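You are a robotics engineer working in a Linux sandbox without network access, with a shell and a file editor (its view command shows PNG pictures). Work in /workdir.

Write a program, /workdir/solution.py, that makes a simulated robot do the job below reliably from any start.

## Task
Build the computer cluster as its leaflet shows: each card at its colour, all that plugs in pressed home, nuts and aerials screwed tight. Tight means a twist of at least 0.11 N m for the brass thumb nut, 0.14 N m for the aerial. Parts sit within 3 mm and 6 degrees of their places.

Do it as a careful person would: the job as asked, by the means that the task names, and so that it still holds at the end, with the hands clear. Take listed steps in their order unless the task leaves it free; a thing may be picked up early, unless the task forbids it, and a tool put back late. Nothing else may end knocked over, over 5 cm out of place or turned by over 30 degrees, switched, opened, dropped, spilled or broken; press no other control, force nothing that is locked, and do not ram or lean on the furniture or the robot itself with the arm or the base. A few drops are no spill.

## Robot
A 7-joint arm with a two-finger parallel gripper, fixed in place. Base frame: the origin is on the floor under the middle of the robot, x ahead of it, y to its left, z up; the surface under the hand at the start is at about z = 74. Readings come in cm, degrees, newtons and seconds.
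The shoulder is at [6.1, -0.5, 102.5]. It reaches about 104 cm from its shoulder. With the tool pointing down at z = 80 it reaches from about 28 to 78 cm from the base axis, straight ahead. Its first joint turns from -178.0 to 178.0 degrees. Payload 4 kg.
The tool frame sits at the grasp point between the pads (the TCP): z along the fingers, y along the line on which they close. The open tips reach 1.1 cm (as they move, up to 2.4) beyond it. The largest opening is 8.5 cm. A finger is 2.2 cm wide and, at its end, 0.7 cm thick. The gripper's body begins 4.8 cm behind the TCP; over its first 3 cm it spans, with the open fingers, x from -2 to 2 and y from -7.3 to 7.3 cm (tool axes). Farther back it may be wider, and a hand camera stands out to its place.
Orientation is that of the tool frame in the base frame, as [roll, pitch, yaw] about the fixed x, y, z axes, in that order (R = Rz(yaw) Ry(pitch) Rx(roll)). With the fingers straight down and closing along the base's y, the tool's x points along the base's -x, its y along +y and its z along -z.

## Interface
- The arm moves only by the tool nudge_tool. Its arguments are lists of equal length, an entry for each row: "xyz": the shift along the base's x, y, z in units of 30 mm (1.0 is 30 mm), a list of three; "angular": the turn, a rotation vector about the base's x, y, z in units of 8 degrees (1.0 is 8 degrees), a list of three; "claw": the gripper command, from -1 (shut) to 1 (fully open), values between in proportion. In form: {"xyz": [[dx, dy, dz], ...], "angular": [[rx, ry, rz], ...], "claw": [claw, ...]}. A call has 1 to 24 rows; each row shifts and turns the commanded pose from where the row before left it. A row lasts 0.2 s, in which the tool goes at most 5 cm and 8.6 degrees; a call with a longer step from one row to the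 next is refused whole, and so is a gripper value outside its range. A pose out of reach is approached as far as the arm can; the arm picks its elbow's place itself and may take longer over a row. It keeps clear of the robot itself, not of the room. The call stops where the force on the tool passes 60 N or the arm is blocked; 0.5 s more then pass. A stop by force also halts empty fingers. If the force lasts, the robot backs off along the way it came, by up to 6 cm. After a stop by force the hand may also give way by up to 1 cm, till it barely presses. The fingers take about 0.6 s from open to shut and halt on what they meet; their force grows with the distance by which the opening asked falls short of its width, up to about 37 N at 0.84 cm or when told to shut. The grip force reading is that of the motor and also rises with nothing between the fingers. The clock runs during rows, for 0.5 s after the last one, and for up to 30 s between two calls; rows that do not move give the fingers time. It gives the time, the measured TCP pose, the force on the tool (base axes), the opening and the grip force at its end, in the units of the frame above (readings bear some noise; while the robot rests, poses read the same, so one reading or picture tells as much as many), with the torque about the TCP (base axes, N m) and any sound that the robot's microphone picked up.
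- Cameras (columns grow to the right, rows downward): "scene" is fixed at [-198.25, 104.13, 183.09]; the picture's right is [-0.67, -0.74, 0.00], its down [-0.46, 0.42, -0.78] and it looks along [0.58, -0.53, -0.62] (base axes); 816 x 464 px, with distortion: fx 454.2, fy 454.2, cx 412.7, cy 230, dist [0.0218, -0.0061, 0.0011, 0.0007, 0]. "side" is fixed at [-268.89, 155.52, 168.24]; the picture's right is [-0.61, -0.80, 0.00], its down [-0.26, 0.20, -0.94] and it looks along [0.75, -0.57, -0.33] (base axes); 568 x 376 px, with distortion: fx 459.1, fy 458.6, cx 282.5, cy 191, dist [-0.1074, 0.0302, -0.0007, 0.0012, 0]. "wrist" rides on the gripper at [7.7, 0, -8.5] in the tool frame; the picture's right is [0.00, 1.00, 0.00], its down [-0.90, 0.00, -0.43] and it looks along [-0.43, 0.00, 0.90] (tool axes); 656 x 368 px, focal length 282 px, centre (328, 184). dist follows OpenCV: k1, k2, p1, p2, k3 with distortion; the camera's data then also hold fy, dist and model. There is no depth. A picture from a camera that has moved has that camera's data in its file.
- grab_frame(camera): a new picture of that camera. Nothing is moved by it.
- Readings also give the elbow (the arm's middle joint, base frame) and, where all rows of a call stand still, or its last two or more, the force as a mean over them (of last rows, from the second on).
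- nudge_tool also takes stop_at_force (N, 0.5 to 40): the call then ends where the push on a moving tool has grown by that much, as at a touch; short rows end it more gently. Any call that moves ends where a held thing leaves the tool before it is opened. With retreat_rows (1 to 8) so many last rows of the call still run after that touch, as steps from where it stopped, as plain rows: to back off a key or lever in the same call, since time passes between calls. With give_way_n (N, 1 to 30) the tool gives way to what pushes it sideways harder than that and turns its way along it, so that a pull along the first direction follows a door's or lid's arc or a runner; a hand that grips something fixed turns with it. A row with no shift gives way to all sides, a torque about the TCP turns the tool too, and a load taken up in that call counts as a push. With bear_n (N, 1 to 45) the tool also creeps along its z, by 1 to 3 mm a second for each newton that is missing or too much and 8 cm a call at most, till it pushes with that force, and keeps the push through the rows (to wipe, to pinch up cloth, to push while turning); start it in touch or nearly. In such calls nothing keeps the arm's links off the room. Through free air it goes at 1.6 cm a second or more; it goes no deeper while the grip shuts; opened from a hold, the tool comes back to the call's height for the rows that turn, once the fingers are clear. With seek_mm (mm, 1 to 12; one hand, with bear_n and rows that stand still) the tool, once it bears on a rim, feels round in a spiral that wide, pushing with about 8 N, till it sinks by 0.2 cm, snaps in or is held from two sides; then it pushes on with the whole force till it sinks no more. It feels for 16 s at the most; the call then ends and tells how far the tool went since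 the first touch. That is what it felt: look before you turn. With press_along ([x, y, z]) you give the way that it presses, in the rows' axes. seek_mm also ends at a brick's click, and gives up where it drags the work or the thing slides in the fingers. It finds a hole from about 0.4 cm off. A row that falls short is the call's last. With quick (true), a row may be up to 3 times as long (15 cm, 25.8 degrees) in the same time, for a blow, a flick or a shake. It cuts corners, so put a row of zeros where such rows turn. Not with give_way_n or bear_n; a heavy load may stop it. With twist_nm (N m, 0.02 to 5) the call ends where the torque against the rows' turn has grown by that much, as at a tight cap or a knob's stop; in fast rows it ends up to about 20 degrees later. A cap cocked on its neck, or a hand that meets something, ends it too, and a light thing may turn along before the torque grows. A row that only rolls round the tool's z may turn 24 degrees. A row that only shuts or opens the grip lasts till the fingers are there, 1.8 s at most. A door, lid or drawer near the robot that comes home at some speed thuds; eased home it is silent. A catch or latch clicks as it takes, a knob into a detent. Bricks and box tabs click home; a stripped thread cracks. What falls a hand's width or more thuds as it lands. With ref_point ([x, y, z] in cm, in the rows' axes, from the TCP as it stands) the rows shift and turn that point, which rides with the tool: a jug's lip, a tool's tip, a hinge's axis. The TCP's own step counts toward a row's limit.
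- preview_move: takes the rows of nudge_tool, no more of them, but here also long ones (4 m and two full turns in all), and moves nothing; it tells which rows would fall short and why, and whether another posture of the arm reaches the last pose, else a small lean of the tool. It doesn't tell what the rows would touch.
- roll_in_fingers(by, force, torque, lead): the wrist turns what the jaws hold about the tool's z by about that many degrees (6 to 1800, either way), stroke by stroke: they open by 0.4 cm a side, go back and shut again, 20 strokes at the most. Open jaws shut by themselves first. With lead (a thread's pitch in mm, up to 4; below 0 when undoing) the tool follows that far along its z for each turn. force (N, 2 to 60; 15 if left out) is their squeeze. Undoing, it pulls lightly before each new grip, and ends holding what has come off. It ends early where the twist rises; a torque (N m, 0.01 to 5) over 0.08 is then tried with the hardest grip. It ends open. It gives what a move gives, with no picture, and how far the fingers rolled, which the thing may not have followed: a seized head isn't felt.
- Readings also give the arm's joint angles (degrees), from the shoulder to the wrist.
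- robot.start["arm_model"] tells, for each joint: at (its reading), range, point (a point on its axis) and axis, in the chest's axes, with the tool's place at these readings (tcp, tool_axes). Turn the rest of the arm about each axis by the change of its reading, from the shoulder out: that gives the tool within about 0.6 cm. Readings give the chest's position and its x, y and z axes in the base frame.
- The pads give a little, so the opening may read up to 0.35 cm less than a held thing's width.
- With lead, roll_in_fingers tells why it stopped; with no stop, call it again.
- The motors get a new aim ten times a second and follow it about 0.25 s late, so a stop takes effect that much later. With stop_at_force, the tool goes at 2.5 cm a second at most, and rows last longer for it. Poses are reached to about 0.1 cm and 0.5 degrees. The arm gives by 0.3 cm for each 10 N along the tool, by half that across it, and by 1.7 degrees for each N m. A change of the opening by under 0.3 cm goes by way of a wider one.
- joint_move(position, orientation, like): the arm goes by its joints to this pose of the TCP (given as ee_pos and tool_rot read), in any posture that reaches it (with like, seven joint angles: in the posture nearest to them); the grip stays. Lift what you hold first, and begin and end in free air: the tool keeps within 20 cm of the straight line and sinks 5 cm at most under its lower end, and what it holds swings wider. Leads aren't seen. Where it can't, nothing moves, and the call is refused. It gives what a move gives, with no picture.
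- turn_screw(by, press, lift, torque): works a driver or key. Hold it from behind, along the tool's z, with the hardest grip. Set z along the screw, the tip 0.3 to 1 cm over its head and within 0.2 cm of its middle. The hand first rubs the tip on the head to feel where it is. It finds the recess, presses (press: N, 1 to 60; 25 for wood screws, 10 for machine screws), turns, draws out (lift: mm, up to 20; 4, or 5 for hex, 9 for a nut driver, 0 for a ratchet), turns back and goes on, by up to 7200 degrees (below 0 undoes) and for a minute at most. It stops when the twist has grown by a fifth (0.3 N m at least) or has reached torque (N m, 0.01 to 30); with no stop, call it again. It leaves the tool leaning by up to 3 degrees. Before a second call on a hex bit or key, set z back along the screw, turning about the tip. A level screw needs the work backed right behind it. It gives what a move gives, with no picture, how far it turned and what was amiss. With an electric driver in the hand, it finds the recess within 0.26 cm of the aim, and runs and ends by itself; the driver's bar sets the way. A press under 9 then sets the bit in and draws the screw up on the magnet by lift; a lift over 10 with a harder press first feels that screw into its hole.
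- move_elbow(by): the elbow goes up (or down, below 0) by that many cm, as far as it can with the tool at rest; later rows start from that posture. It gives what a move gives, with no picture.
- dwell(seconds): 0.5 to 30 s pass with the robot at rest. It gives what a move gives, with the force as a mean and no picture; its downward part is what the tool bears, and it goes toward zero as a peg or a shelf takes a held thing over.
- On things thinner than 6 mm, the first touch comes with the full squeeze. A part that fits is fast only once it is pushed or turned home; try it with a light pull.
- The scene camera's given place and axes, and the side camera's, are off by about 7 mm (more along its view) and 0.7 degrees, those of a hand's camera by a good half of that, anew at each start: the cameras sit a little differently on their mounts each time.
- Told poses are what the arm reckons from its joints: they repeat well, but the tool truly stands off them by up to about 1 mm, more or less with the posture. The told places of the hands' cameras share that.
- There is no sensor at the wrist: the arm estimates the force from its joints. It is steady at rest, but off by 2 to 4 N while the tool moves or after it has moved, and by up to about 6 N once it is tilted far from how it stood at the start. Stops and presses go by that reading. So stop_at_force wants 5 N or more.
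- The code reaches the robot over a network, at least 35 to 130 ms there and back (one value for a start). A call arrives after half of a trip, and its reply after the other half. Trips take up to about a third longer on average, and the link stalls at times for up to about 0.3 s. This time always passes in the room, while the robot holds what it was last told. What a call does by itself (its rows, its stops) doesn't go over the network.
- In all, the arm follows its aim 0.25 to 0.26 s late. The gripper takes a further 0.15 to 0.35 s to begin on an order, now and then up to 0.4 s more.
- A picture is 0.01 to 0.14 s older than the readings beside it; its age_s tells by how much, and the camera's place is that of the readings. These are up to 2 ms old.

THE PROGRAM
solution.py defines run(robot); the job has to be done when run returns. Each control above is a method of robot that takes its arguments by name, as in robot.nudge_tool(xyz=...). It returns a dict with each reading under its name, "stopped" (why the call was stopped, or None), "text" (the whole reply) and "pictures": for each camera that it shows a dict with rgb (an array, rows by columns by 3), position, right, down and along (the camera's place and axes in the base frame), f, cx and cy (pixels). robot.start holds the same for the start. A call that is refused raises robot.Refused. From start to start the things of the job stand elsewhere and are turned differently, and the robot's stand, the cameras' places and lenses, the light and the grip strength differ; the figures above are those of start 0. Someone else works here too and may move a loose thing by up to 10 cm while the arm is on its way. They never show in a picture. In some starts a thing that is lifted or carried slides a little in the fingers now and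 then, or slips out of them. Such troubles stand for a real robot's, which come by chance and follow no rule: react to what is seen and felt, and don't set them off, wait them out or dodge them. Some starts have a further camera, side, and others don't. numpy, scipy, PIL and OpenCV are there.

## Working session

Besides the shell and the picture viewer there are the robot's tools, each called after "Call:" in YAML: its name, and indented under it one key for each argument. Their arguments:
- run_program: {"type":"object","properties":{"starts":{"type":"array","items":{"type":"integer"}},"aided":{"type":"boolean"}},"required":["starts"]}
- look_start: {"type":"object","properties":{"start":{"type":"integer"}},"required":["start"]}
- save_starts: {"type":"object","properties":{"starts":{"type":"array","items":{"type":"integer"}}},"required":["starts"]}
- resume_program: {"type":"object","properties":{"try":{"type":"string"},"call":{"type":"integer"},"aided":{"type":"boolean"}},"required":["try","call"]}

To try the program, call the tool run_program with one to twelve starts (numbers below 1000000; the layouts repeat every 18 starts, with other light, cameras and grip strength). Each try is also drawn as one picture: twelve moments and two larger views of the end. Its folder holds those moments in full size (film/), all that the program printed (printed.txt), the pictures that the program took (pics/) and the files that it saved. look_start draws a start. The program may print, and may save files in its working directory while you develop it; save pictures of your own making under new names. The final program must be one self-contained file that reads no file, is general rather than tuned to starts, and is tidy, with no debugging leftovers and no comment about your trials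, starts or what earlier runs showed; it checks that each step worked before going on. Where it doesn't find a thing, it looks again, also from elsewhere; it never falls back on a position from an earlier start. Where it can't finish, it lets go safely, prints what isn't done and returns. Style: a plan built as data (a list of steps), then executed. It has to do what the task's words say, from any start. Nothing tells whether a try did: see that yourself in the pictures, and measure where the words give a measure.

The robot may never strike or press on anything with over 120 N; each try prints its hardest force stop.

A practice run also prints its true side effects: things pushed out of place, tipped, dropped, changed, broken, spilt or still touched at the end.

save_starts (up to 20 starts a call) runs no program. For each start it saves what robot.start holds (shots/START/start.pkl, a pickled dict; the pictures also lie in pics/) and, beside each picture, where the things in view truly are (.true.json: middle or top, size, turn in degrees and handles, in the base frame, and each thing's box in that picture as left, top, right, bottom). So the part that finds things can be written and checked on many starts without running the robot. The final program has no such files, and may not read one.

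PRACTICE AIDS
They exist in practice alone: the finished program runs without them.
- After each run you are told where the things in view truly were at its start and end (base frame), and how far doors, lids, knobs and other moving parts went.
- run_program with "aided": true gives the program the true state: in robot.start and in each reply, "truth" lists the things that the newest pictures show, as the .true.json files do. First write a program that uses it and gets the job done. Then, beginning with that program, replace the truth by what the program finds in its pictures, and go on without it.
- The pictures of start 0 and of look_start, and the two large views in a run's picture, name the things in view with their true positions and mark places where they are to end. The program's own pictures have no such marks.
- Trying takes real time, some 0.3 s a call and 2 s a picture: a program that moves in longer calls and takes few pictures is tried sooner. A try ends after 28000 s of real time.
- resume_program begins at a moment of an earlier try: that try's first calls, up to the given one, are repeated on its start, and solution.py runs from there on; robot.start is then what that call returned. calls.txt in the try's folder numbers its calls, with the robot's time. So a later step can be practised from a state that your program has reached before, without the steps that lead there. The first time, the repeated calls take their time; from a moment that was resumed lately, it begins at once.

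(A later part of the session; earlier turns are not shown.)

View /workdir/v/w0.png

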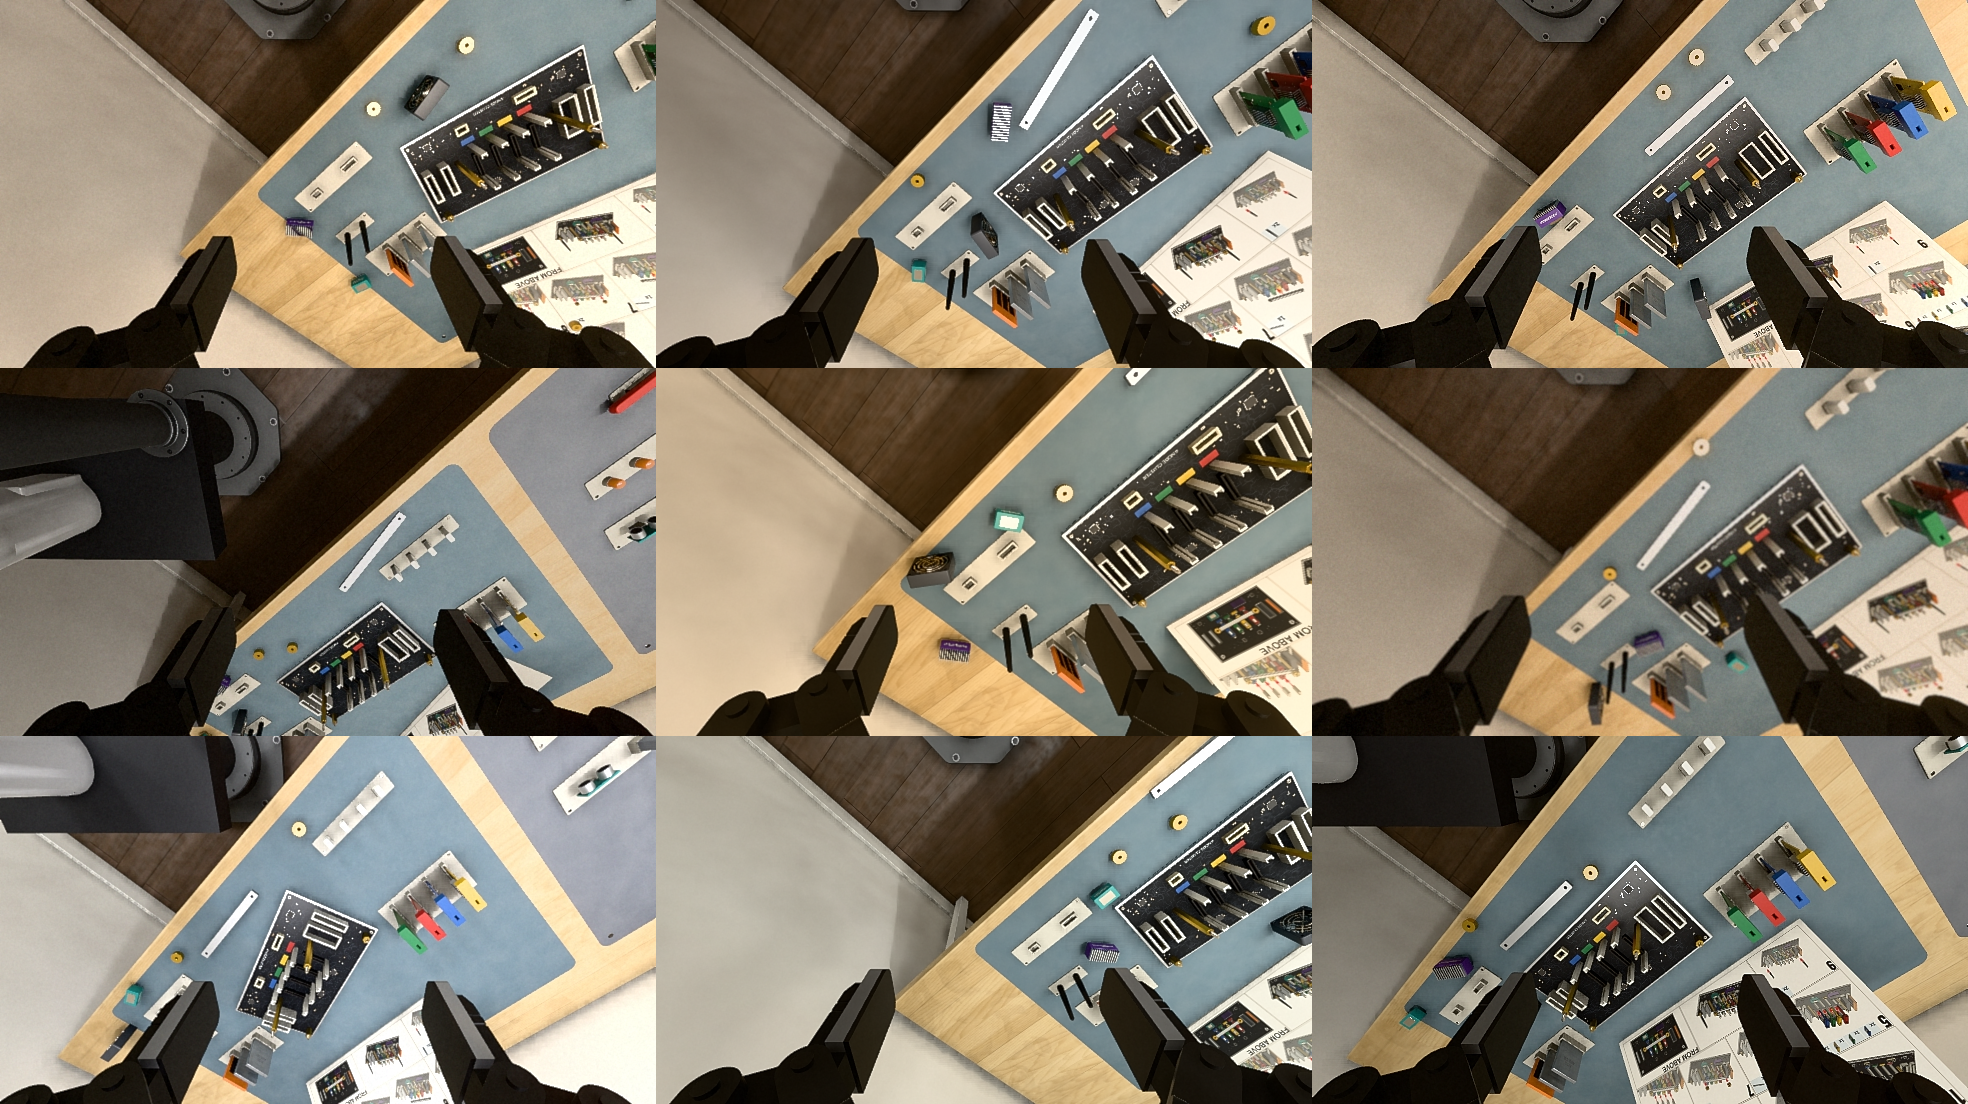

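View /workdir/v/w1.png

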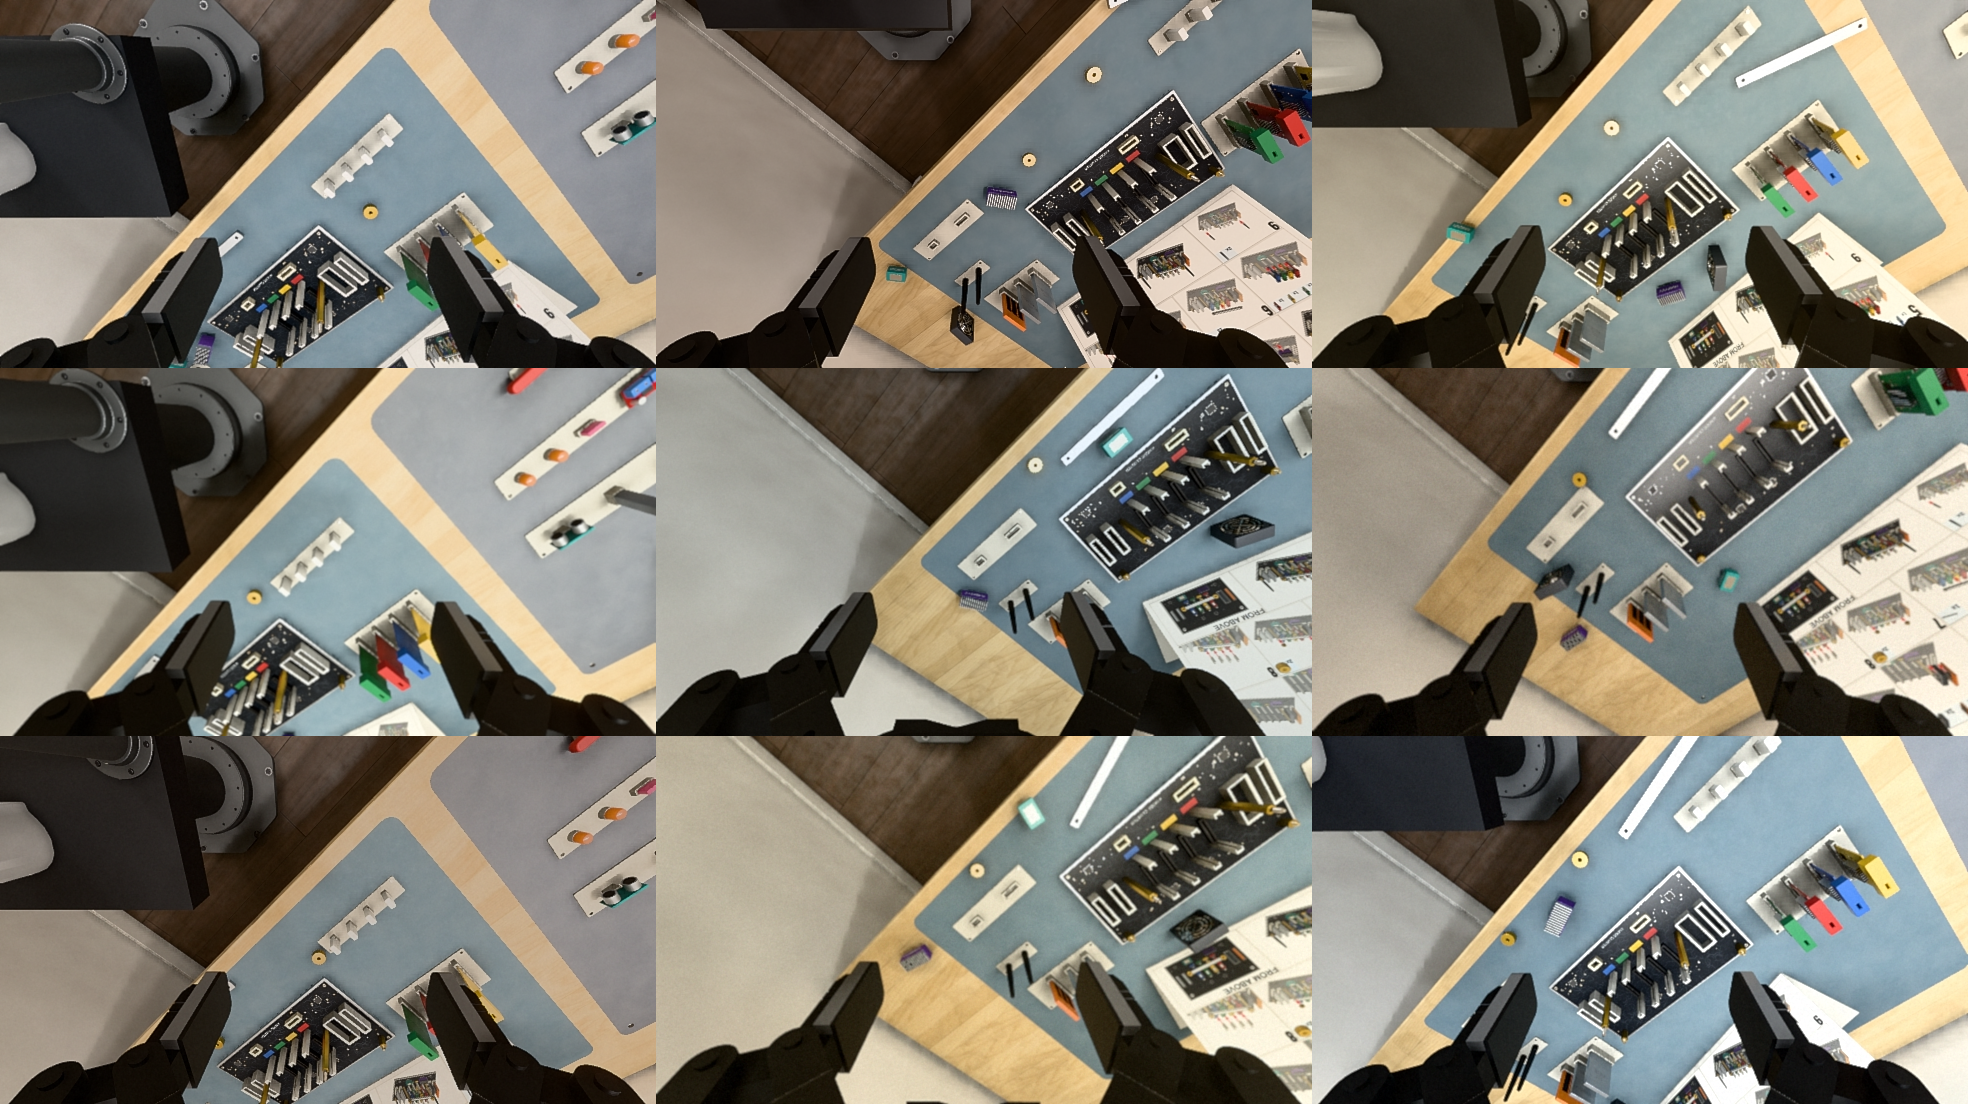

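```bash
cd /workdir; python3 -c "
import pickle,json,numpy as np
A={}
for s in range(18):
    T={}
    for c in ['scene','wrist','side']:
        for t in json.load(open(f'shots/{s}/pics/000_{c}.true.json'))['things']:
            T[(t['name'],tuple(t['centre']))]=t
    for k,t in sorted(T.items()):
        A.setdefault(k[0],[]).append((s,t))
for n in ['cluster chassis','green computer card','dust filter','cluster fan','power module','radio module','locking bar','brass thumb nut','aerial']:
    print(n)
    for s,t in A[n]:
        c=np.array(t['centre']); u=(c[0]-c[1])/2**.5; v=(c[0]+c[1])/2**.5
        print('  ',s,t['centre'],'uv %.1f %.1f r %.0f'%(u,v,np.hypot(c[0],c[1])),t['yaw'],t['tilt'],t['foot_top_z'])
print(A.keys())
"
```

```text
cluster chassis
   0 [41.4, 45.3, 79.6] uv -2.8 61.3 r 61 -58.0 0 [74.0, 85.2]
   1 [52.3, 36.8, 79.6] uv 11.0 63.0 r 64 -45.0 0 [74.0, 85.2]
   2 [48.8, 40.3, 79.6] uv 6.0 63.0 r 63 -45.0 0 [74.0, 85.2]
   3 [41.7, 47.4, 79.6] uv -4.0 63.0 r 63 -45.0 0 [74.0, 85.2]
   4 [48.8, 33.2, 79.6] uv 11.0 58.0 r 59 -45.0 0 [74.0, 85.2]
   5 [55.9, 33.2, 79.6] uv 16.1 63.0 r 65 -45.0 0 [74.0, 85.2]
   6 [43.4, 33.7, 79.6] uv 6.9 54.5 r 55 -25.0 0 [74.0, 85.2]
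   7 [45.3, 43.8, 79.6] uv 1.1 63.0 r 63 -45.0 0 [74.0, 85.2]
   8 [38.2, 36.8, 79.6] uv 1.0 53.0 r 53 -45.0 0 [74.0, 85.2]
   9 [34.6, 40.3, 79.6] uv -4.0 53.0 r 53 -45.0 0 [74.0, 85.2]
   10 [42.0, 51.5, 79.6] uv -6.7 66.1 r 66 -46.0 0 [74.0, 85.2]
   11 [34.6, 40.3, 79.6] uv -4.0 53.0 r 53 -45.0 0 [74.0, 85.2]
   12 [41.7, 33.2, 79.6] uv 6.0 53.0 r 53 -45.0 0 [74.0, 85.2]
   13 [48.8, 40.3, 79.6] uv 6.0 63.0 r 63 -45.0 0 [74.0, 85.2]
   14 [41.7, 33.2, 79.6] uv 6.0 53.0 r 53 -45.0 0 [74.0, 85.2]
   15 [45.3, 36.8, 79.6] uv 6.0 58.1 r 58 -45.0 0 [74.0, 85.2]
   16 [45.3, 43.8, 79.6] uv 1.1 63.0 r 63 -45.0 0 [74.0, 85.2]
   17 [38.2, 43.8, 79.6] uv -4.0 58.0 r 58 -45.0 0 [74.0, 85.2]
green computer card
   0 [28.0, 63.2, 78.6] uv -24.9 64.5 r 69 -45.0 3 [74.4, 82.8]
   1 [42.2, 56.1, 78.6] uv -9.8 69.5 r 70 -45.0 3 [74.4, 82.8]
   2 [38.6, 59.7, 78.6] uv -14.9 69.5 r 71 -45.0 3 [74.4, 82.8]
   3 [31.6, 66.7, 78.6] uv -24.8 69.5 r 74 -45.0 3 [74.4, 82.8]
   4 [38.6, 52.6, 78.6] uv -9.9 64.5 r 65 -45.0 3 [74.4, 82.8]
   5 [45.7, 52.6, 78.6] uv -4.9 69.5 r 70 -45.0 3 [74.4, 82.8]
   6 [31.6, 52.6, 78.6] uv -14.8 59.5 r 61 -45.0 3 [74.4, 82.8]
   7 [35.1, 63.2, 78.6] uv -19.9 69.5 r 72 -45.0 3 [74.4, 82.8]
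   8 [28.0, 56.1, 78.6] uv -19.9 59.5 r 63 -45.0 3 [74.4, 82.8]
   9 [24.5, 59.7, 78.6] uv -24.9 59.5 r 65 -45.0 3 [74.4, 82.8]
   10 [31.6, 66.7, 78.6] uv -24.8 69.5 r 74 -45.0 3 [74.4, 82.8]
   11 [24.5, 59.7, 78.6] uv -24.9 59.5 r 65 -45.0 3 [74.4, 82.8]
   12 [31.6, 52.6, 78.6] uv -14.8 59.5 r 61 -45.0 3 [74.4, 82.8]
   13 [38.6, 59.7, 78.6] uv -14.9 69.5 r 71 -45.0 3 [74.4, 82.8]
   14 [31.6, 52.6, 78.6] uv -14.8 59.5 r 61 -45.0 3 [74.4, 82.8]
   15 [35.1, 56.1, 78.6] uv -14.8 64.5 r 66 -45.0 3 [74.4, 82.8]
   16 [35.1, 63.2, 78.6] uv -19.9 69.5 r 72 -45.0 3 [74.4, 82.8]
   17 [28.0, 63.2, 78.6] uv -24.9 64.5 r 69 -45.0 3 [74.4, 82.8]
dust filter
   0 [64.9, 29.1, 77.9] uv 25.3 66.5 r 71 -45.0 0 [74.4, 81.4]
   1 [79.1, 22.1, 77.9] uv 40.3 71.6 r 82 -45.0 0 [74.4, 81.4]
   2 [75.5, 25.6, 77.9] uv 35.3 71.5 r 80 -45.0 0 [74.4, 81.4]
   3 [68.4, 32.7, 77.9] uv 25.2 71.5 r 76 -45.0 0 [74.4, 81.4]
   4 [75.5, 18.5, 77.9] uv 40.3 66.5 r 78 -45.0 0 [74.4, 81.4]
   5 [82.6, 18.5, 77.9] uv 45.3 71.5 r 85 -45.0 0 [74.4, 81.4]
   6 [68.4, 18.5, 77.9] uv 35.3 61.4 r 71 -45.0 0 [74.4, 81.4]
   7 [72.0, 29.1, 77.9] uv 30.3 71.5 r 78 -45.0 0 [74.4, 81.4]
   8 [64.9, 22.1, 77.9] uv 30.3 61.5 r 69 -45.0 0 [74.4, 81.4]
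   9 [61.4, 25.6, 77.9] uv 25.3 61.5 r 67 -45.0 0 [74.4, 81.4]
   10 [68.4, 32.7, 77.9] uv 25.2 71.5 r 76 -45.0 0 [74.4, 81.4]
   11 [61.4, 25.6, 77.9] uv 25.3 61.5 r 67 -45.0 0 [74.4, 81.4]
   12 [68.4, 18.5, 77.9] uv 35.3 61.4 r 71 -45.0 0 [74.4, 81.4]
   13 [75.5, 25.6, 77.9] uv 35.3 71.5 r 80 -45.0 0 [74.4, 81.4]
   14 [68.4, 18.5, 77.9] uv 35.3 61.4 r 71 -45.0 0 [74.4, 81.4]
   15 [72.0, 22.1, 77.9] uv 35.3 66.5 r 75 -45.0 0 [74.4, 81.4]
   16 [72.0, 29.1, 77.9] uv 30.3 71.5 r 78 -45.0 0 [74.4, 81.4]
   17 [64.9, 29.1, 77.9] uv 25.3 66.5 r 71 -45.0 0 [74.4, 81.4]
cluster fan
   0 [32.8, 30.0, 77.0] uv 2.0 44.4 r 44 -121.0 0 [74.0, 80.0]
   1 [63.6, 18.3, 77.0] uv 32.0 57.9 r 66 -59.0 0 [74.0, 80.0]
   2 [72.1, 41.0, 77.0] uv 22.0 80.0 r 83 -68.0 0 [74.0, 80.0]
   3 [59.0, 21.1, 77.0] uv 26.8 56.6 r 63 81.0 0 [74.0, 80.0]
   4 [57.3, -2.7, 77.0] uv 42.4 38.6 r 57 -171.0 0 [74.0, 80.0]
   5 [86.3, 5.1, 77.0] uv 57.4 64.6 r 86 94.0 0 [74.0, 80.0]
   6 [60.5, -7.1, 77.0] uv 47.8 37.8 r 61 45.0 0 [74.0, 80.0]
   7 [51.9, 59.3, 77.0] uv -5.2 78.6 r 79 37.0 0 [74.0, 80.0]
   8 [50.0, 19.5, 77.0] uv 21.6 49.1 r 54 -151.0 0 [74.0, 80.0]
   9 [73.5, 34.3, 77.0] uv 27.7 76.2 r 81 -22.0 0 [74.0, 80.0]
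   10 [74.3, 21.8, 77.0] uv 37.1 68.0 r 77 125.0 0 [74.0, 80.0]
   11 [41.2, 54.2, 77.0] uv -9.2 67.5 r 68 -87.0 0 [74.0, 80.0]
   12 [32.0, 22.9, 77.0] uv 6.4 38.8 r 39 141.0 0 [74.0, 80.0]
   13 [54.3, 53.3, 77.0] uv 0.7 76.1 r 76 23.0 0 [74.0, 80.0]
   14 [60.7, 3.3, 77.0] uv 40.6 45.3 r 61 -152.0 0 [74.0, 80.0]
   15 [77.9, 6.0, 77.0] uv 50.8 59.3 r 78 -47.0 0 [74.0, 80.0]
   16 [58.2, 50.3, 77.0] uv 5.6 76.7 r 77 45.0 0 [74.0, 80.0]
   17 [77.1, 38.6, 77.0] uv 27.2 81.8 r 86 -47.0 0 [74.0, 80.0]
power module
   0 [57.5, 9.7, 75.7] uv 33.8 47.5 r 58 84.0 0 [74.0, 77.3]
   1 [44.2, 20.5, 75.7] uv 16.8 45.7 r 49 176.0 0 [74.0, 77.3]
   2 [52.7, 11.8, 75.3] uv 28.9 45.6 r 54 -58.0 90 [74.0, 76.6]
   3 [44.9, 17.6, 75.7] uv 19.3 44.2 r 48 -125.0 0 [74.0, 77.3]
   4 [74.2, -0.4, 75.7] uv 52.8 52.2 r 74 -100.0 0 [74.0, 77.3]
   5 [71.3, 15.9, 75.7] uv 39.2 61.7 r 73 113.0 0 [74.0, 77.3]
   6 [64.4, -1.1, 75.7] uv 46.3 44.8 r 64 -94.0 0 [74.0, 77.3]
   7 [58.0, 25.4, 75.7] uv 23.1 59.0 r 63 84.0 0 [74.0, 77.3]
   8 [39.9, 8.9, 75.7] uv 21.9 34.5 r 41 99.0 0 [74.0, 77.3]
   9 [45.3, 21.9, 75.7] uv 16.5 47.5 r 50 161.0 0 [74.0, 77.3]
   10 [43.1, 29.7, 75.7] uv 9.5 51.5 r 52 -100.0 0 [74.0, 77.3]
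   11 [49.0, 46.4, 75.7] uv 1.8 67.5 r 67 -67.0 0 [74.0, 77.3]
   12 [57.6, 36.7, 75.7] uv 14.8 66.7 r 68 176.0 0 [74.0, 77.3]
   13 [69.2, 8.2, 75.7] uv 43.1 54.7 r 70 -102.0 0 [74.0, 77.3]
   14 [74.6, 5.1, 75.7] uv 49.1 56.4 r 75 128.0 0 [74.0, 77.3]
   15 [62.4, -3.2, 75.7] uv 46.4 41.9 r 62 -142.0 0 [74.0, 77.3]
   16 [64.5, 2.0, 75.7] uv 44.2 47.0 r 65 -60.0 0 [74.0, 77.3]
   17 [28.3, 30.7, 75.7] uv -1.7 41.7 r 42 -28.0 0 [74.0, 77.3]
radio module
   0 [72.1, 22.3, 75.3] uv 35.2 66.8 r 75 122.0 0 [74.0, 76.5]
   1 [73.1, 5.7, 75.3] uv 47.7 55.7 r 73 -7.0 0 [74.0, 76.5]
   2 [82.4, 24.0, 75.3] uv 41.3 75.2 r 86 -177.0 0 [74.0, 76.5]
   4 [50.3, 8.2, 75.3] uv 29.8 41.4 r 51 -101.0 0 [74.0, 76.5]
   5 [76.5, 33.4, 75.3] uv 30.5 77.7 r 83 52.0 0 [74.0, 76.5]
   6 [48.4, -1.2, 75.3] uv 35.1 33.4 r 48 154.0 0 [74.0, 76.5]
   7 [47.0, 24.2, 75.3] uv 16.1 50.3 r 53 135.0 0 [74.0, 76.5]
   8 [52.0, -2.7, 75.3] uv 38.7 34.9 r 52 -50.0 0 [74.0, 76.5]
   9 [51.0, 14.8, 75.3] uv 25.6 46.5 r 53 69.0 0 [74.0, 76.5]
   10 [60.8, 8.7, 75.3] uv 36.8 49.1 r 61 81.0 0 [74.0, 76.5]
   11 [34.7, 8.7, 75.3] uv 18.4 30.7 r 36 -111.0 0 [74.0, 76.5]
   12 [62.8, 1.7, 75.3] uv 43.2 45.6 r 63 121.0 0 [74.0, 76.5]
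   13 [40.6, 30.1, 75.3] uv 7.4 50.0 r 51 -45.0 0 [74.0, 76.5]
   14 [61.1, 34.7, 75.3] uv 18.7 67.7 r 70 166.0 0 [74.0, 76.5]
   15 [47.4, 4.8, 75.3] uv 30.1 36.9 r 48 11.0 0 [74.0, 76.5]
   16 [39.8, 21.3, 75.3] uv 13.1 43.2 r 45 -145.0 0 [74.0, 76.5]
locking bar
   0 [11.9, 61.1, 74.4] uv -34.8 51.6 r 62 155.0 0 [74.0, 74.8]
   1 [37.7, 28.1, 74.4] uv 6.8 46.5 r 47 -29.0 0 [74.0, 74.8]
   2 [34.9, 35.8, 74.4] uv -0.6 50.0 r 50 134.0 0 [74.0, 74.8]
   3 [14.7, 48.8, 74.4] uv -24.1 44.9 r 51 -33.0 0 [74.0, 74.8]
   4 [27.6, 27.9, 74.4] uv -0.2 39.2 r 39 135.0 0 [74.0, 74.8]
   5 [48.4, 19.2, 74.4] uv 20.6 47.8 r 52 -35.0 0 [74.0, 74.8]
   6 [32.9, 20.5, 74.4] uv 8.8 37.8 r 39 -41.0 0 [74.0, 74.8]
   7 [25.4, 35.3, 74.4] uv -7.0 42.9 r 43 132.0 0 [74.0, 74.8]
   8 [30.6, 24.3, 74.4] uv 4.5 38.8 r 39 -48.0 0 [74.0, 74.8]
   9 [25.0, 25.7, 74.4] uv -0.5 35.9 r 36 133.0 0 [74.0, 74.8]
   10 [10.0, 51.9, 74.4] uv -29.6 43.8 r 53 113.0 0 [74.0, 74.8]
   11 [6.0, 61.8, 74.4] uv -39.5 47.9 r 62 115.0 0 [74.0, 74.8]
   12 [39.9, 9.0, 74.4] uv 21.8 34.6 r 41 137.0 0 [74.0, 74.8]
   13 [37.5, 29.0, 74.4] uv 6.0 47.0 r 47 -45.0 0 [74.0, 74.8]
   14 [30.2, 20.0, 74.4] uv 7.2 35.5 r 36 -41.0 0 [74.0, 74.8]
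   15 [34.9, 18.8, 74.4] uv 11.4 38.0 r 40 -52.0 0 [74.0, 74.8]
   16 [33.8, 31.5, 74.4] uv 1.6 46.2 r 46 -24.0 0 [74.0, 74.8]
   17 [9.9, 45.4, 74.4] uv -25.1 39.1 r 46 -36.0 0 [74.0, 74.8]
brass thumb nut
   1 [31.6, 54.7, 74.6] uv -16.3 61.0 r 63 -129.0 0 [74.0, 75.3]
   1 [54.3, 7.1, 74.6] uv 33.4 43.4 r 55 16.0 0 [74.0, 75.3]
   2 [26.0, 36.5, 74.6] uv -7.4 44.2 r 45 175.0 0 [74.0, 75.3]
   3 [36.0, 34.3, 74.6] uv 1.2 49.7 r 50 131.0 0 [74.0, 75.3]
   4 [46.8, 15.7, 74.6] uv 22.0 44.2 r 49 93.0 0 [74.0, 75.3]
   5 [36.3, 22.8, 74.6] uv 9.5 41.8 r 43 84.0 0 [74.0, 75.3]
   7 [35.1, 33.7, 74.6] uv 1.0 48.6 r 49 4.0 0 [74.0, 75.3]
   7 [40.4, 25.5, 74.6] uv 10.5 46.6 r 48 131.0 0 [74.0, 75.3]
   10 [22.6, 43.2, 74.6] uv -14.6 46.5 r 49 -53.0 0 [74.0, 75.3]
   17 [20.0, 34.3, 74.6] uv -10.1 38.4 r 40 -4.0 0 [74.0, 75.3]
aerial
   1 [71.4, 14.8, 78.9] uv 40.0 61.0 r 73 -45.0 0 [74.4, 83.4]
   1 [74.2, 12.0, 78.9] uv 44.0 61.0 r 75 -45.0 0 [74.4, 83.4]
   4 [67.9, 11.3, 78.9] uv 40.0 56.0 r 69 -45.0 0 [74.4, 83.4]
   4 [70.7, 8.5, 78.9] uv 44.0 56.0 r 71 -45.0 0 [74.4, 83.4]
   5 [75.0, 11.3, 78.9] uv 45.0 61.0 r 76 -45.0 0 [74.4, 83.4]
   7 [64.3, 21.9, 78.9] uv 30.0 61.0 r 68 -45.0 0 [74.4, 83.4]
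   7 [67.2, 19.1, 78.9] uv 34.0 61.0 r 70 -45.0 0 [74.4, 83.4]
   10 [60.8, 25.5, 78.9] uv 25.0 61.0 r 66 -45.0 0 [74.4, 83.4]
dict_keys(['blue computer card', 'boot stick', 'cluster chassis', 'cluster fan', 'dust filter', 'green computer card', 'locking bar', 'power module', 'radio module', 'red computer card', 'storage drive', 'yellow computer card', 'aerial', 'brass thumb nut'])
```

```bash
cd /workdir; mkdir -p dev; cat > dev/lib0.py <<'EOF'
import numpy as np, pickle, os, sys, time
from scipy.spatial.transform import Rotation as Rot
U=np.array([1,-1,0])/2**.5; V=np.array([1,1,0])/2**.5; Z=np.array([0,0,1.])
def uvz(u,v,z): return U*u+V*v+Z*z
def rz(a): return Rot.from_euler('z',a,degrees=True).as_matrix()
def ry(a): return Rot.from_euler('y',a,degrees=True).as_matrix()
def rx(a): return Rot.from_euler('x',a,degrees=True).as_matrix()
DOWN=np.diag([-1.,1,-1])
def down(head,lean=0):
    "camera looks toward heading; lean tips fingers toward heading"
    return rz(head)@ry(-lean)@DOWN
class Arm:
    def __init__(s,robot):
        s.r=robot; s.take(robot.start); s.cp=s.p.copy(); s.cR=s.R.copy(); s.claw=1.0; s.shots=[]
    def take(s,d):
        s.d=d
        if 'ee_pos' in d:
            s.p=np.array(d['ee_pos']); s.R=Rot.from_euler('xyz',d['tool_rot'],degrees=True).as_matrix()
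        return d
    def go(s,p,R=None,step=4.0,astep=8.0,**kw):
        R=s.cR if R is None else R
        dp=np.array(p)-s.cp; rv=Rot.from_matrix(R@s.cR.T).as_rotvec(degrees=True)
        n=int(max(1,np.ceil(np.linalg.norm(dp)/step),np.ceil(np.linalg.norm(rv)/astep)))
        left=n
        while left:
            k=min(24,left); left-=k
            s.take(s.r.nudge_tool(xyz=[list(dp/n/3)]*k,angular=[list(rv/n/8)]*k,claw=[s.claw]*k,**kw))
        s.cp=np.array(p,float); s.cR=R
        print('go',np.round(p,2),'err',np.round(s.p-p,2),np.round(Rot.from_matrix(s.R@R.T).as_rotvec(degrees=True),2),s.d['stopped'],s.d['joint angles'],list(s.d.get('pictures',{})))
        return s.d
    def snap(s,cam='wrist'):
        d=s.r.grab_frame(camera=cam); s.shots.append(d); return d
    def save(s,n='shots.pkl'):
        pickle.dump(s.shots,open(n,'wb'))
EOF
cat dev/lib0.py > solution.py; cat >> solution.py <<'EOF'
def run(robot):
    print(os.getcwd(), os.listdir('.'), os.cpu_count(), [a for a in dir(robot) if a[0]!='_'])
    a=Arm(robot)
    u0,v0=6.0,53.0
    a.go(uvz(u0,40,112),down(45)); print(a.d['text']); print(a.d.keys()); d=a.snap(); print(d['text']); print(d.keys())
    a.go(uvz(u0,58,100),down(45,20)); a.snap()
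    for du in (-10,0,10):
        a.go(uvz(u0+du,66,97),down(45,35)); a.snap()
    for du in (10,0,-10):
        a.go(uvz(u0+du,65,92),down(45,15)); a.snap()
    a.go(uvz(u0,50,95),down(45)); a.snap()
    a.go(uvz(u0-25,50,95),down(45)); a.snap()
    a.go(uvz(u0+28,48,95),down(45)); a.snap()
    a.save()
EOF
```

```text
(no output)
```

Call:
run_program:
  starts: [12]
  aided: true

```text
start 12: the program ran to its end; ended at 24 s after 22 calls; force stops 0; side effects: none; picture: runs/002_start12/film.png
truly, at the start (base frame, cm): cluster chassis middle [41.7, 33.2, 79.6], turned -45.0 degrees; dust filter middle [68.4, 18.5, 77.9], turned -45.0 degrees; cluster fan middle [32.0, 22.9, 77.0], turned 141.0 degrees; locking bar middle [39.9, 9.0, 74.4], turned 137.0 degrees; red computer card middle [29.0, 55.1, 78.6], turned -45.0 degrees; boot stick middle [10.2, 46.4, 76.2], turned -45.0 degrees; yellow computer card middle [23.9, 60.2, 78.6], turned -45.0 degrees; boot stick middle [12.6, 44.0, 76.2], turned -45.0 degrees; green computer card middle [31.6, 52.6, 78.6], turned -45.0 degrees; boot stick middle [15.0, 41.6, 76.2], turned -45.0 degrees; blue computer card middle [26.5, 57.7, 78.6], turned -45.0 degrees; boot stick middle [17.4, 39.2, 76.2], turned -45.0 degrees; storage drive middle [62.8, 24.2, 78.3], turned -45.0 degrees; storage drive middle [65.6, 21.4, 78.3], turned -45.0 degrees; power module middle [57.6, 36.7, 75.7], turned 176.0 degrees; radio module middle [62.8, 1.7, 75.3], turned 121.0 degrees
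truly, at the end (base frame, cm): cluster chassis middle [41.7, 33.2, 79.6], turned -45.0 degrees; dust filter middle [68.4, 18.5, 77.9], turned -45.0 degrees; cluster fan middle [32.0, 22.9, 77.0], turned 141.0 degrees; locking bar middle [39.9, 9.0, 74.4], turned 137.0 degrees; red computer card middle [29.0, 55.1, 78.6], turned -45.0 degrees; boot stick middle [10.2, 46.4, 76.2], turned -45.0 degrees; yellow computer card middle [23.9, 60.2, 78.6], turned -45.0 degrees; boot stick middle [12.6, 44.0, 76.2], turned -45.0 degrees; green computer card middle [31.6, 52.6, 78.6], turned -45.0 degrees; boot stick middle [15.0, 41.6, 76.2], turned -45.0 degrees; blue computer card middle [26.5, 57.7, 78.6], turned -45.0 degrees; boot stick middle [17.4, 39.2, 76.2], turned -45.0 degrees; storage drive middle [62.8, 24.2, 78.3], turned -45.0 degrees; storage drive middle [65.6, 21.4, 78.3], turned -45.0 degrees; power module middle [57.6, 36.7, 75.7], turned 176.0 degrees; radio module middle [62.8, 1.7, 75.3], turned 121.0 degrees
/workdir/runs/002_start12 ['.link', 'solution.py', 'printed.txt', 'pics'] 2 ['Refused', 'start']
go [ 32.53  24.04 112.  ] err [ 0.03 -0.02  0.  ] [-0.   -0.28 -0.1 ] None [2.0, 9.9, -48.3, 85.5, 7.6, 87.7, 174.8] []
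time_s: 3.8
ee_pos: [32.56, 24.02, 112.0]
tool_rot: [-179.8, 0.2, -135.1]
contact_force: [-0.5, 1.6, -0.7]
moment: [-0.19, -0.16, -0.07]
grip_width: 8.53
grip_force: 0.1
joint angles: [2.0, 9.9, -48.3, 85.5, 7.6, 87.7, 174.8]
elbow: [12.8, -0.51, 144.0]
joints allow a turn about the tool's z of: [350.0, 0.0]
chest position: [-0.02, -0.0, 102.49]
chest axes: [[1.0, 0.0, 0.0], [0.0, 1.0, 0.0], [0.0, 0.0, 1.0]]
dict_keys(['stopped', 'text', 'time_s', 'ee_pos', 'tool_rot', 'contact_force', 'moment', 'grip_width', 'grip_force', 'joint angles', 'elbow', "joints allow a turn about the tool's z of", 'chest position', 'chest axes', 'truth', 'pictures'])
taken
dict_keys(['stopped', 'text', 'taken', 'truth', 'pictures'])
go [ 45.25  36.77 100.  ] err [-0.05 -0.02 -0.05] [-0.21  0.21 -0.  ] None [13.7, 26.2, -42.5, 92.6, 25.2, 49.6, 161.5] []
go [43.84 49.5  97.  ] err [ 0.07 -0.05 -0.08] [-0.33  0.1  -0.11] None [37.2, 29.6, -27.1, 96.8, 45.7, 28.6, 132.3] []
go [50.91 42.43 97.  ] err [-0.02  0.02  0.01] [-0.13  0.01 -0.06] None [19.4, 30.3, -34.5, 98.2, 41.4, 25.5, 147.1] []
go [57.98 35.36 97.  ] err [ 0.05 -0.04  0.02] [-0.13  0.01 -0.06] None [1.4, 35.2, -44.9, 95.0, 39.7, 27.5, 161.3] []
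go [57.28 34.65 92.  ] err [ 0.01 -0.1  -0.03] [-0.07 -0.21  0.05] None [9.2, 45.5, -44.5, 77.4, 35.8, 55.3, 167.4] []
go [50.2  41.72 92.  ] err [ 0.05 -0.17 -0.06] [-0.27 -0.27 -0.  ] None [19.9, 43.3, -42.6, 80.4, 37.1, 54.1, 155.6] []
go [43.13 48.79 92.  ] err [ 0.07 -0.17 -0.01] [-0.2  -0.34 -0.  ] None [32.0, 43.4, -40.6, 79.0, 38.5, 55.6, 144.9] []
go [39.6  31.11 95.  ] err [ 0.07 -0.03 -0.01] [0.14 0.   0.2 ] None [12.7, 33.3, -47.4, 91.3, 25.9, 67.0, 159.5] []
go [21.92 48.79 95.  ] err [ 0.06 -0.07  0.06] [ 0.07 -0.07  0.  ] None [47.0, 39.3, -44.8, 79.8, 28.1, 72.2, 131.3] []
go [57.98  9.9  95.  ] err [ 0.21 -0.23  0.02] [0.21 0.07 0.  ] None [-22.6, 57.5, -79.7, 75.1, 55.9, 89.5, 175.7] []
```

```bash
cd /workdir; ls -la runs/002_start12 runs/002_start12/pics; cat runs/002_start12/calls.txt | head -5; cat > dev/mont.py <<'EOF'
import sys,cv2,numpy as np,glob
def mont(ims,cols=3,scale=1.0,labels=None):
    ims=[cv2.resize(i,None,fx=scale,fy=scale,interpolation=cv2.INTER_CUBIC if scale>1 else cv2.INTER_AREA) for i in ims]
    h=max(i.shape[0] for i in ims); w=max(i.shape[1] for i in ims)
    rows=(len(ims)+cols-1)//cols
    out=np.zeros((rows*h,min(cols,len(ims))*w,3),np.uint8)
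    for k,i in enumerate(ims):
        if i.ndim==2: i=cv2.cvtColor(i,cv2.COLOR_GRAY2BGR)
        y,x=k//cols*h,k%cols*w
        out[y:y+i.shape[0],x:x+i.shape[1]]=i
        if labels: cv2.putText(out,str(labels[k]),(x+3,y+14),0,0.5,(0,255,255),1)
    return out
if __name__=='__main__':
    out,cols,scale=sys.argv[1],int(sys.argv[2]),float(sys.argv[3])
    fs=sys.argv[4:]
    cv2.imwrite(out,mont([cv2.imread(f) for f in fs],cols,scale,[f.split('/')[-1][:-4] for f in fs]))
EOF
python3 dev/mont.py v/a.png 3 1 runs/002_start12/pics/*wrist.png
```

```text
runs/002_start12:
total 9064
drwxr-xr-x 4 agent agent    4096 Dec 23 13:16 .
drwxr-xr-x 3 agent agent    4096 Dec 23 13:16 ..
-rw-r--r-- 1 agent agent     445 Jan  1  1970 calls.txt
drwxr-xr-x 2 agent agent    4096 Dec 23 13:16 film
-rw-r--r-- 1 agent agent 1252292 Jan  1  1970 film.png
drwxr-xr-x 2 agent agent    4096 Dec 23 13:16 pics
-rw-r--r-- 1 agent agent    2133 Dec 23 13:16 printed.txt
-rw-r--r-- 1 agent agent 7996636 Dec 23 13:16 shots.pkl
-rw-r--r-- 1 agent agent    2322 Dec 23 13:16 solution.py

runs/002_start12/pics:
total 4600
drwxr-xr-x 2 agent agent   4096 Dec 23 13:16 .
drwxr-xr-x 4 agent agent   4096 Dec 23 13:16 ..
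-rw-r--r-- 1 agent agent    272 Jan  1  1970 000_scene.json
-rw-r--r-- 1 agent agent 535649 Jan  1  1970 000_scene.png
-rw-r--r-- 1 agent agent    277 Jan  1  1970 000_side.json
-rw-r--r-- 1 agent agent 269275 Jan  1  1970 000_side.png
-rw-r--r-- 1 agent agent    195 Jan  1  1970 000_wrist.json
-rw-r--r-- 1 agent agent 324815 Jan  1  1970 000_wrist.png
-rw-r--r-- 1 agent agent    195 Jan  1  1970 002_wrist.json
-rw-r--r-- 1 agent agent 314839 Jan  1  1970 002_wrist.png
-rw-r--r-- 1 agent agent    197 Jan  1  1970 005_wrist.json
-rw-r--r-- 1 agent agent 335804 Jan  1  1970 005_wrist.png
-rw-r--r-- 1 agent agent    196 Jan  1  1970 007_wrist.json
-rw-r--r-- 1 agent agent 317208 Jan  1  1970 007_wrist.png
-rw-r--r-- 1 agent agent    195 Jan  1  1970 009_wrist.json
-rw-r--r-- 1 agent agent 314518 Jan  1  1970 009_wrist.png
-rw-r--r-- 1 agent agent    196 Jan  1  1970 011_wrist.json
-rw-r--r-- 1 agent agent 315116 Jan  1  1970 011_wrist.png
-rw-r--r-- 1 agent agent    193 Jan  1  1970 014_wrist.json
-rw-r--r-- 1 agent agent 320445 Jan  1  1970 014_wrist.png
-rw-r--r-- 1 agent agent    195 Jan  1  1970 016_wrist.json
-rw-r--r-- 1 agent agent 318990 Jan  1  1970 016_wrist.png
-rw-r--r-- 1 agent agent    195 Jan  1  1970 018_wrist.json
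-rw-r--r-- 1 agent agent 324813 Jan  1  1970 018_wrist.png
-rw-r--r-- 1 agent agent    196 Jan  1  1970 020_wrist.json
-rw-r--r-- 1 agent agent 321260 Jan  1  1970 020_wrist.png
-rw-r--r-- 1 agent agent    196 Jan  1  1970 023_wrist.json
-rw-r--r-- 1 agent agent 310862 Jan  1  1970 023_wrist.png
-rw-r--r-- 1 agent agent    194 Jan  1  1970 025_wrist.json
-rw-r--r-- 1 agent agent 301988 Jan  1  1970 025_wrist.png
1 3.8 s nudge_tool
2 3.8 s grab_frame
3 5.6 s nudge_tool
4 5.7 s grab_frame
5 7.0 s nudge_tool
```

View /workdir/v/a.png

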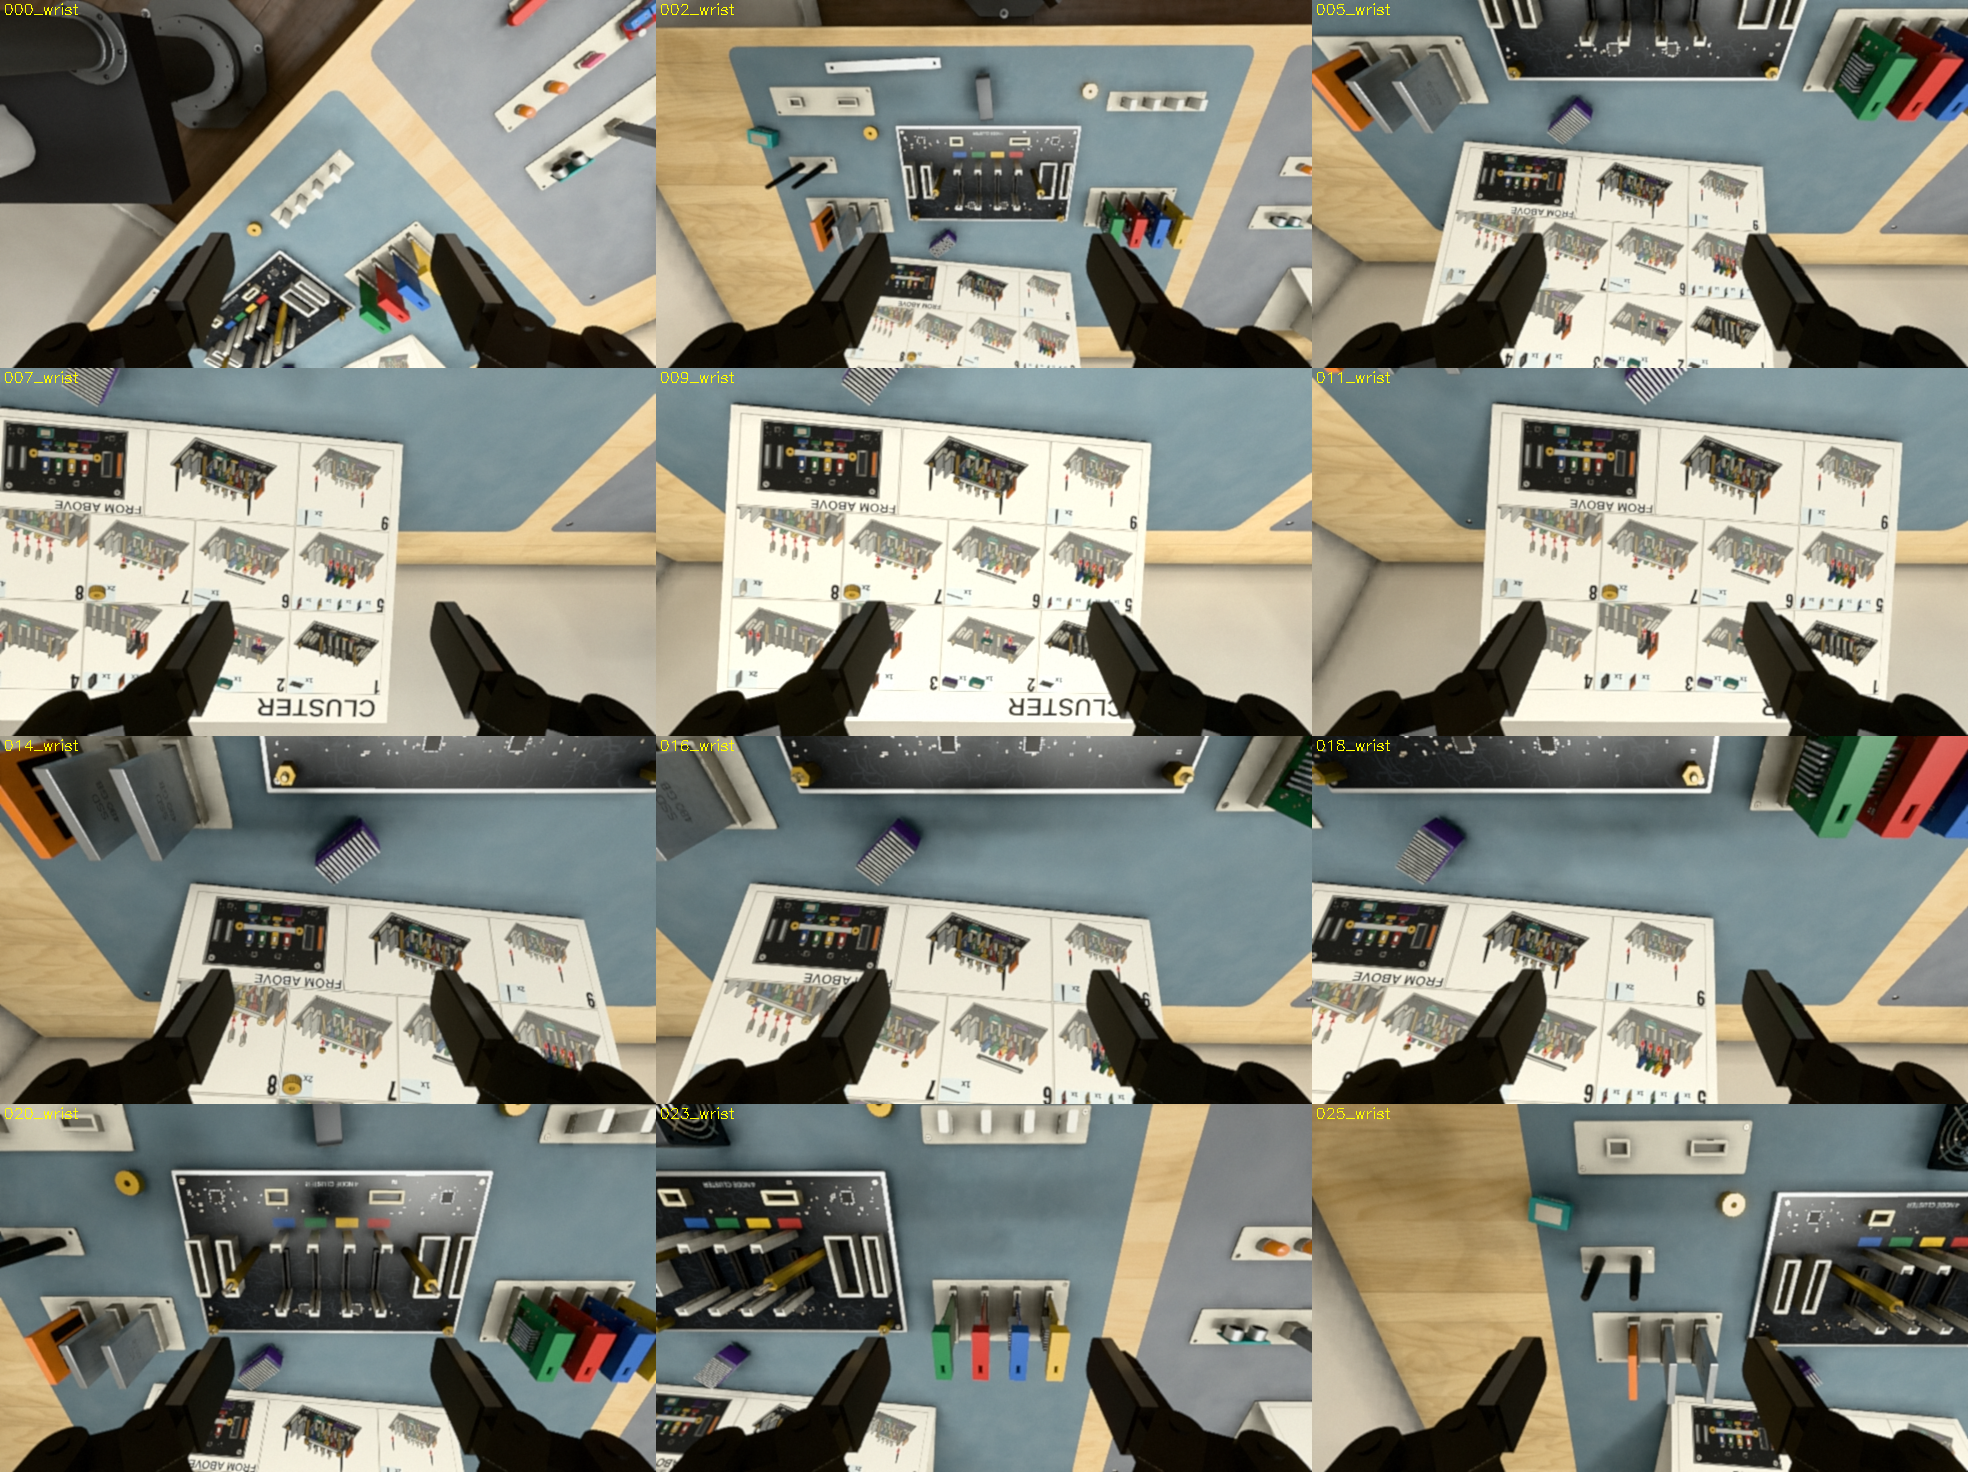

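```bash
cd /workdir; cat dev/lib0.py > solution.py; cat >> solution.py <<'EOF'
def run(robot):
    a=Arm(robot)
    u0,v0=-4.0,53.0
    a.go(uvz(u0,40,112),down(45)); d=a.snap(); 
    for t in d['truth']: print(t)
    for (v,z) in ((70,85),(75,91),(79,97)):
      for du in (-7,4,13):
        a.go(uvz(u0+du,v,z),down(45,25)); a.snap()
    a.go(uvz(u0,55,100),down(45))
    for du in (-9,0,9):
        a.go(uvz(u0+du,53,89),down(45)); a.snap()
    for du in (9,0,-9):
        a.go(uvz(u0+du,46,89),down(45)); a.snap()
    a.go(uvz(u0-26,42,89),down(45))
    a.go(uvz(u0-26,39,81),down(45)); a.snap()
    a.go(uvz(u0-26,42,89),down(45))
    a.go(uvz(u0-26,59,86),down(45)); d=a.snap()
    a.go(uvz(u0-26,59,92),down(45))
    a.go(uvz(u0+26,59,92),down(45))
    a.go(uvz(u0+26,59,87),down(45)); a.snap()
    a.go(uvz(u0+30,50,87),down(45)); d=a.snap()
    for t in d['truth']: print(t)
    a.save()
EOF
```

```text
(no output)
```

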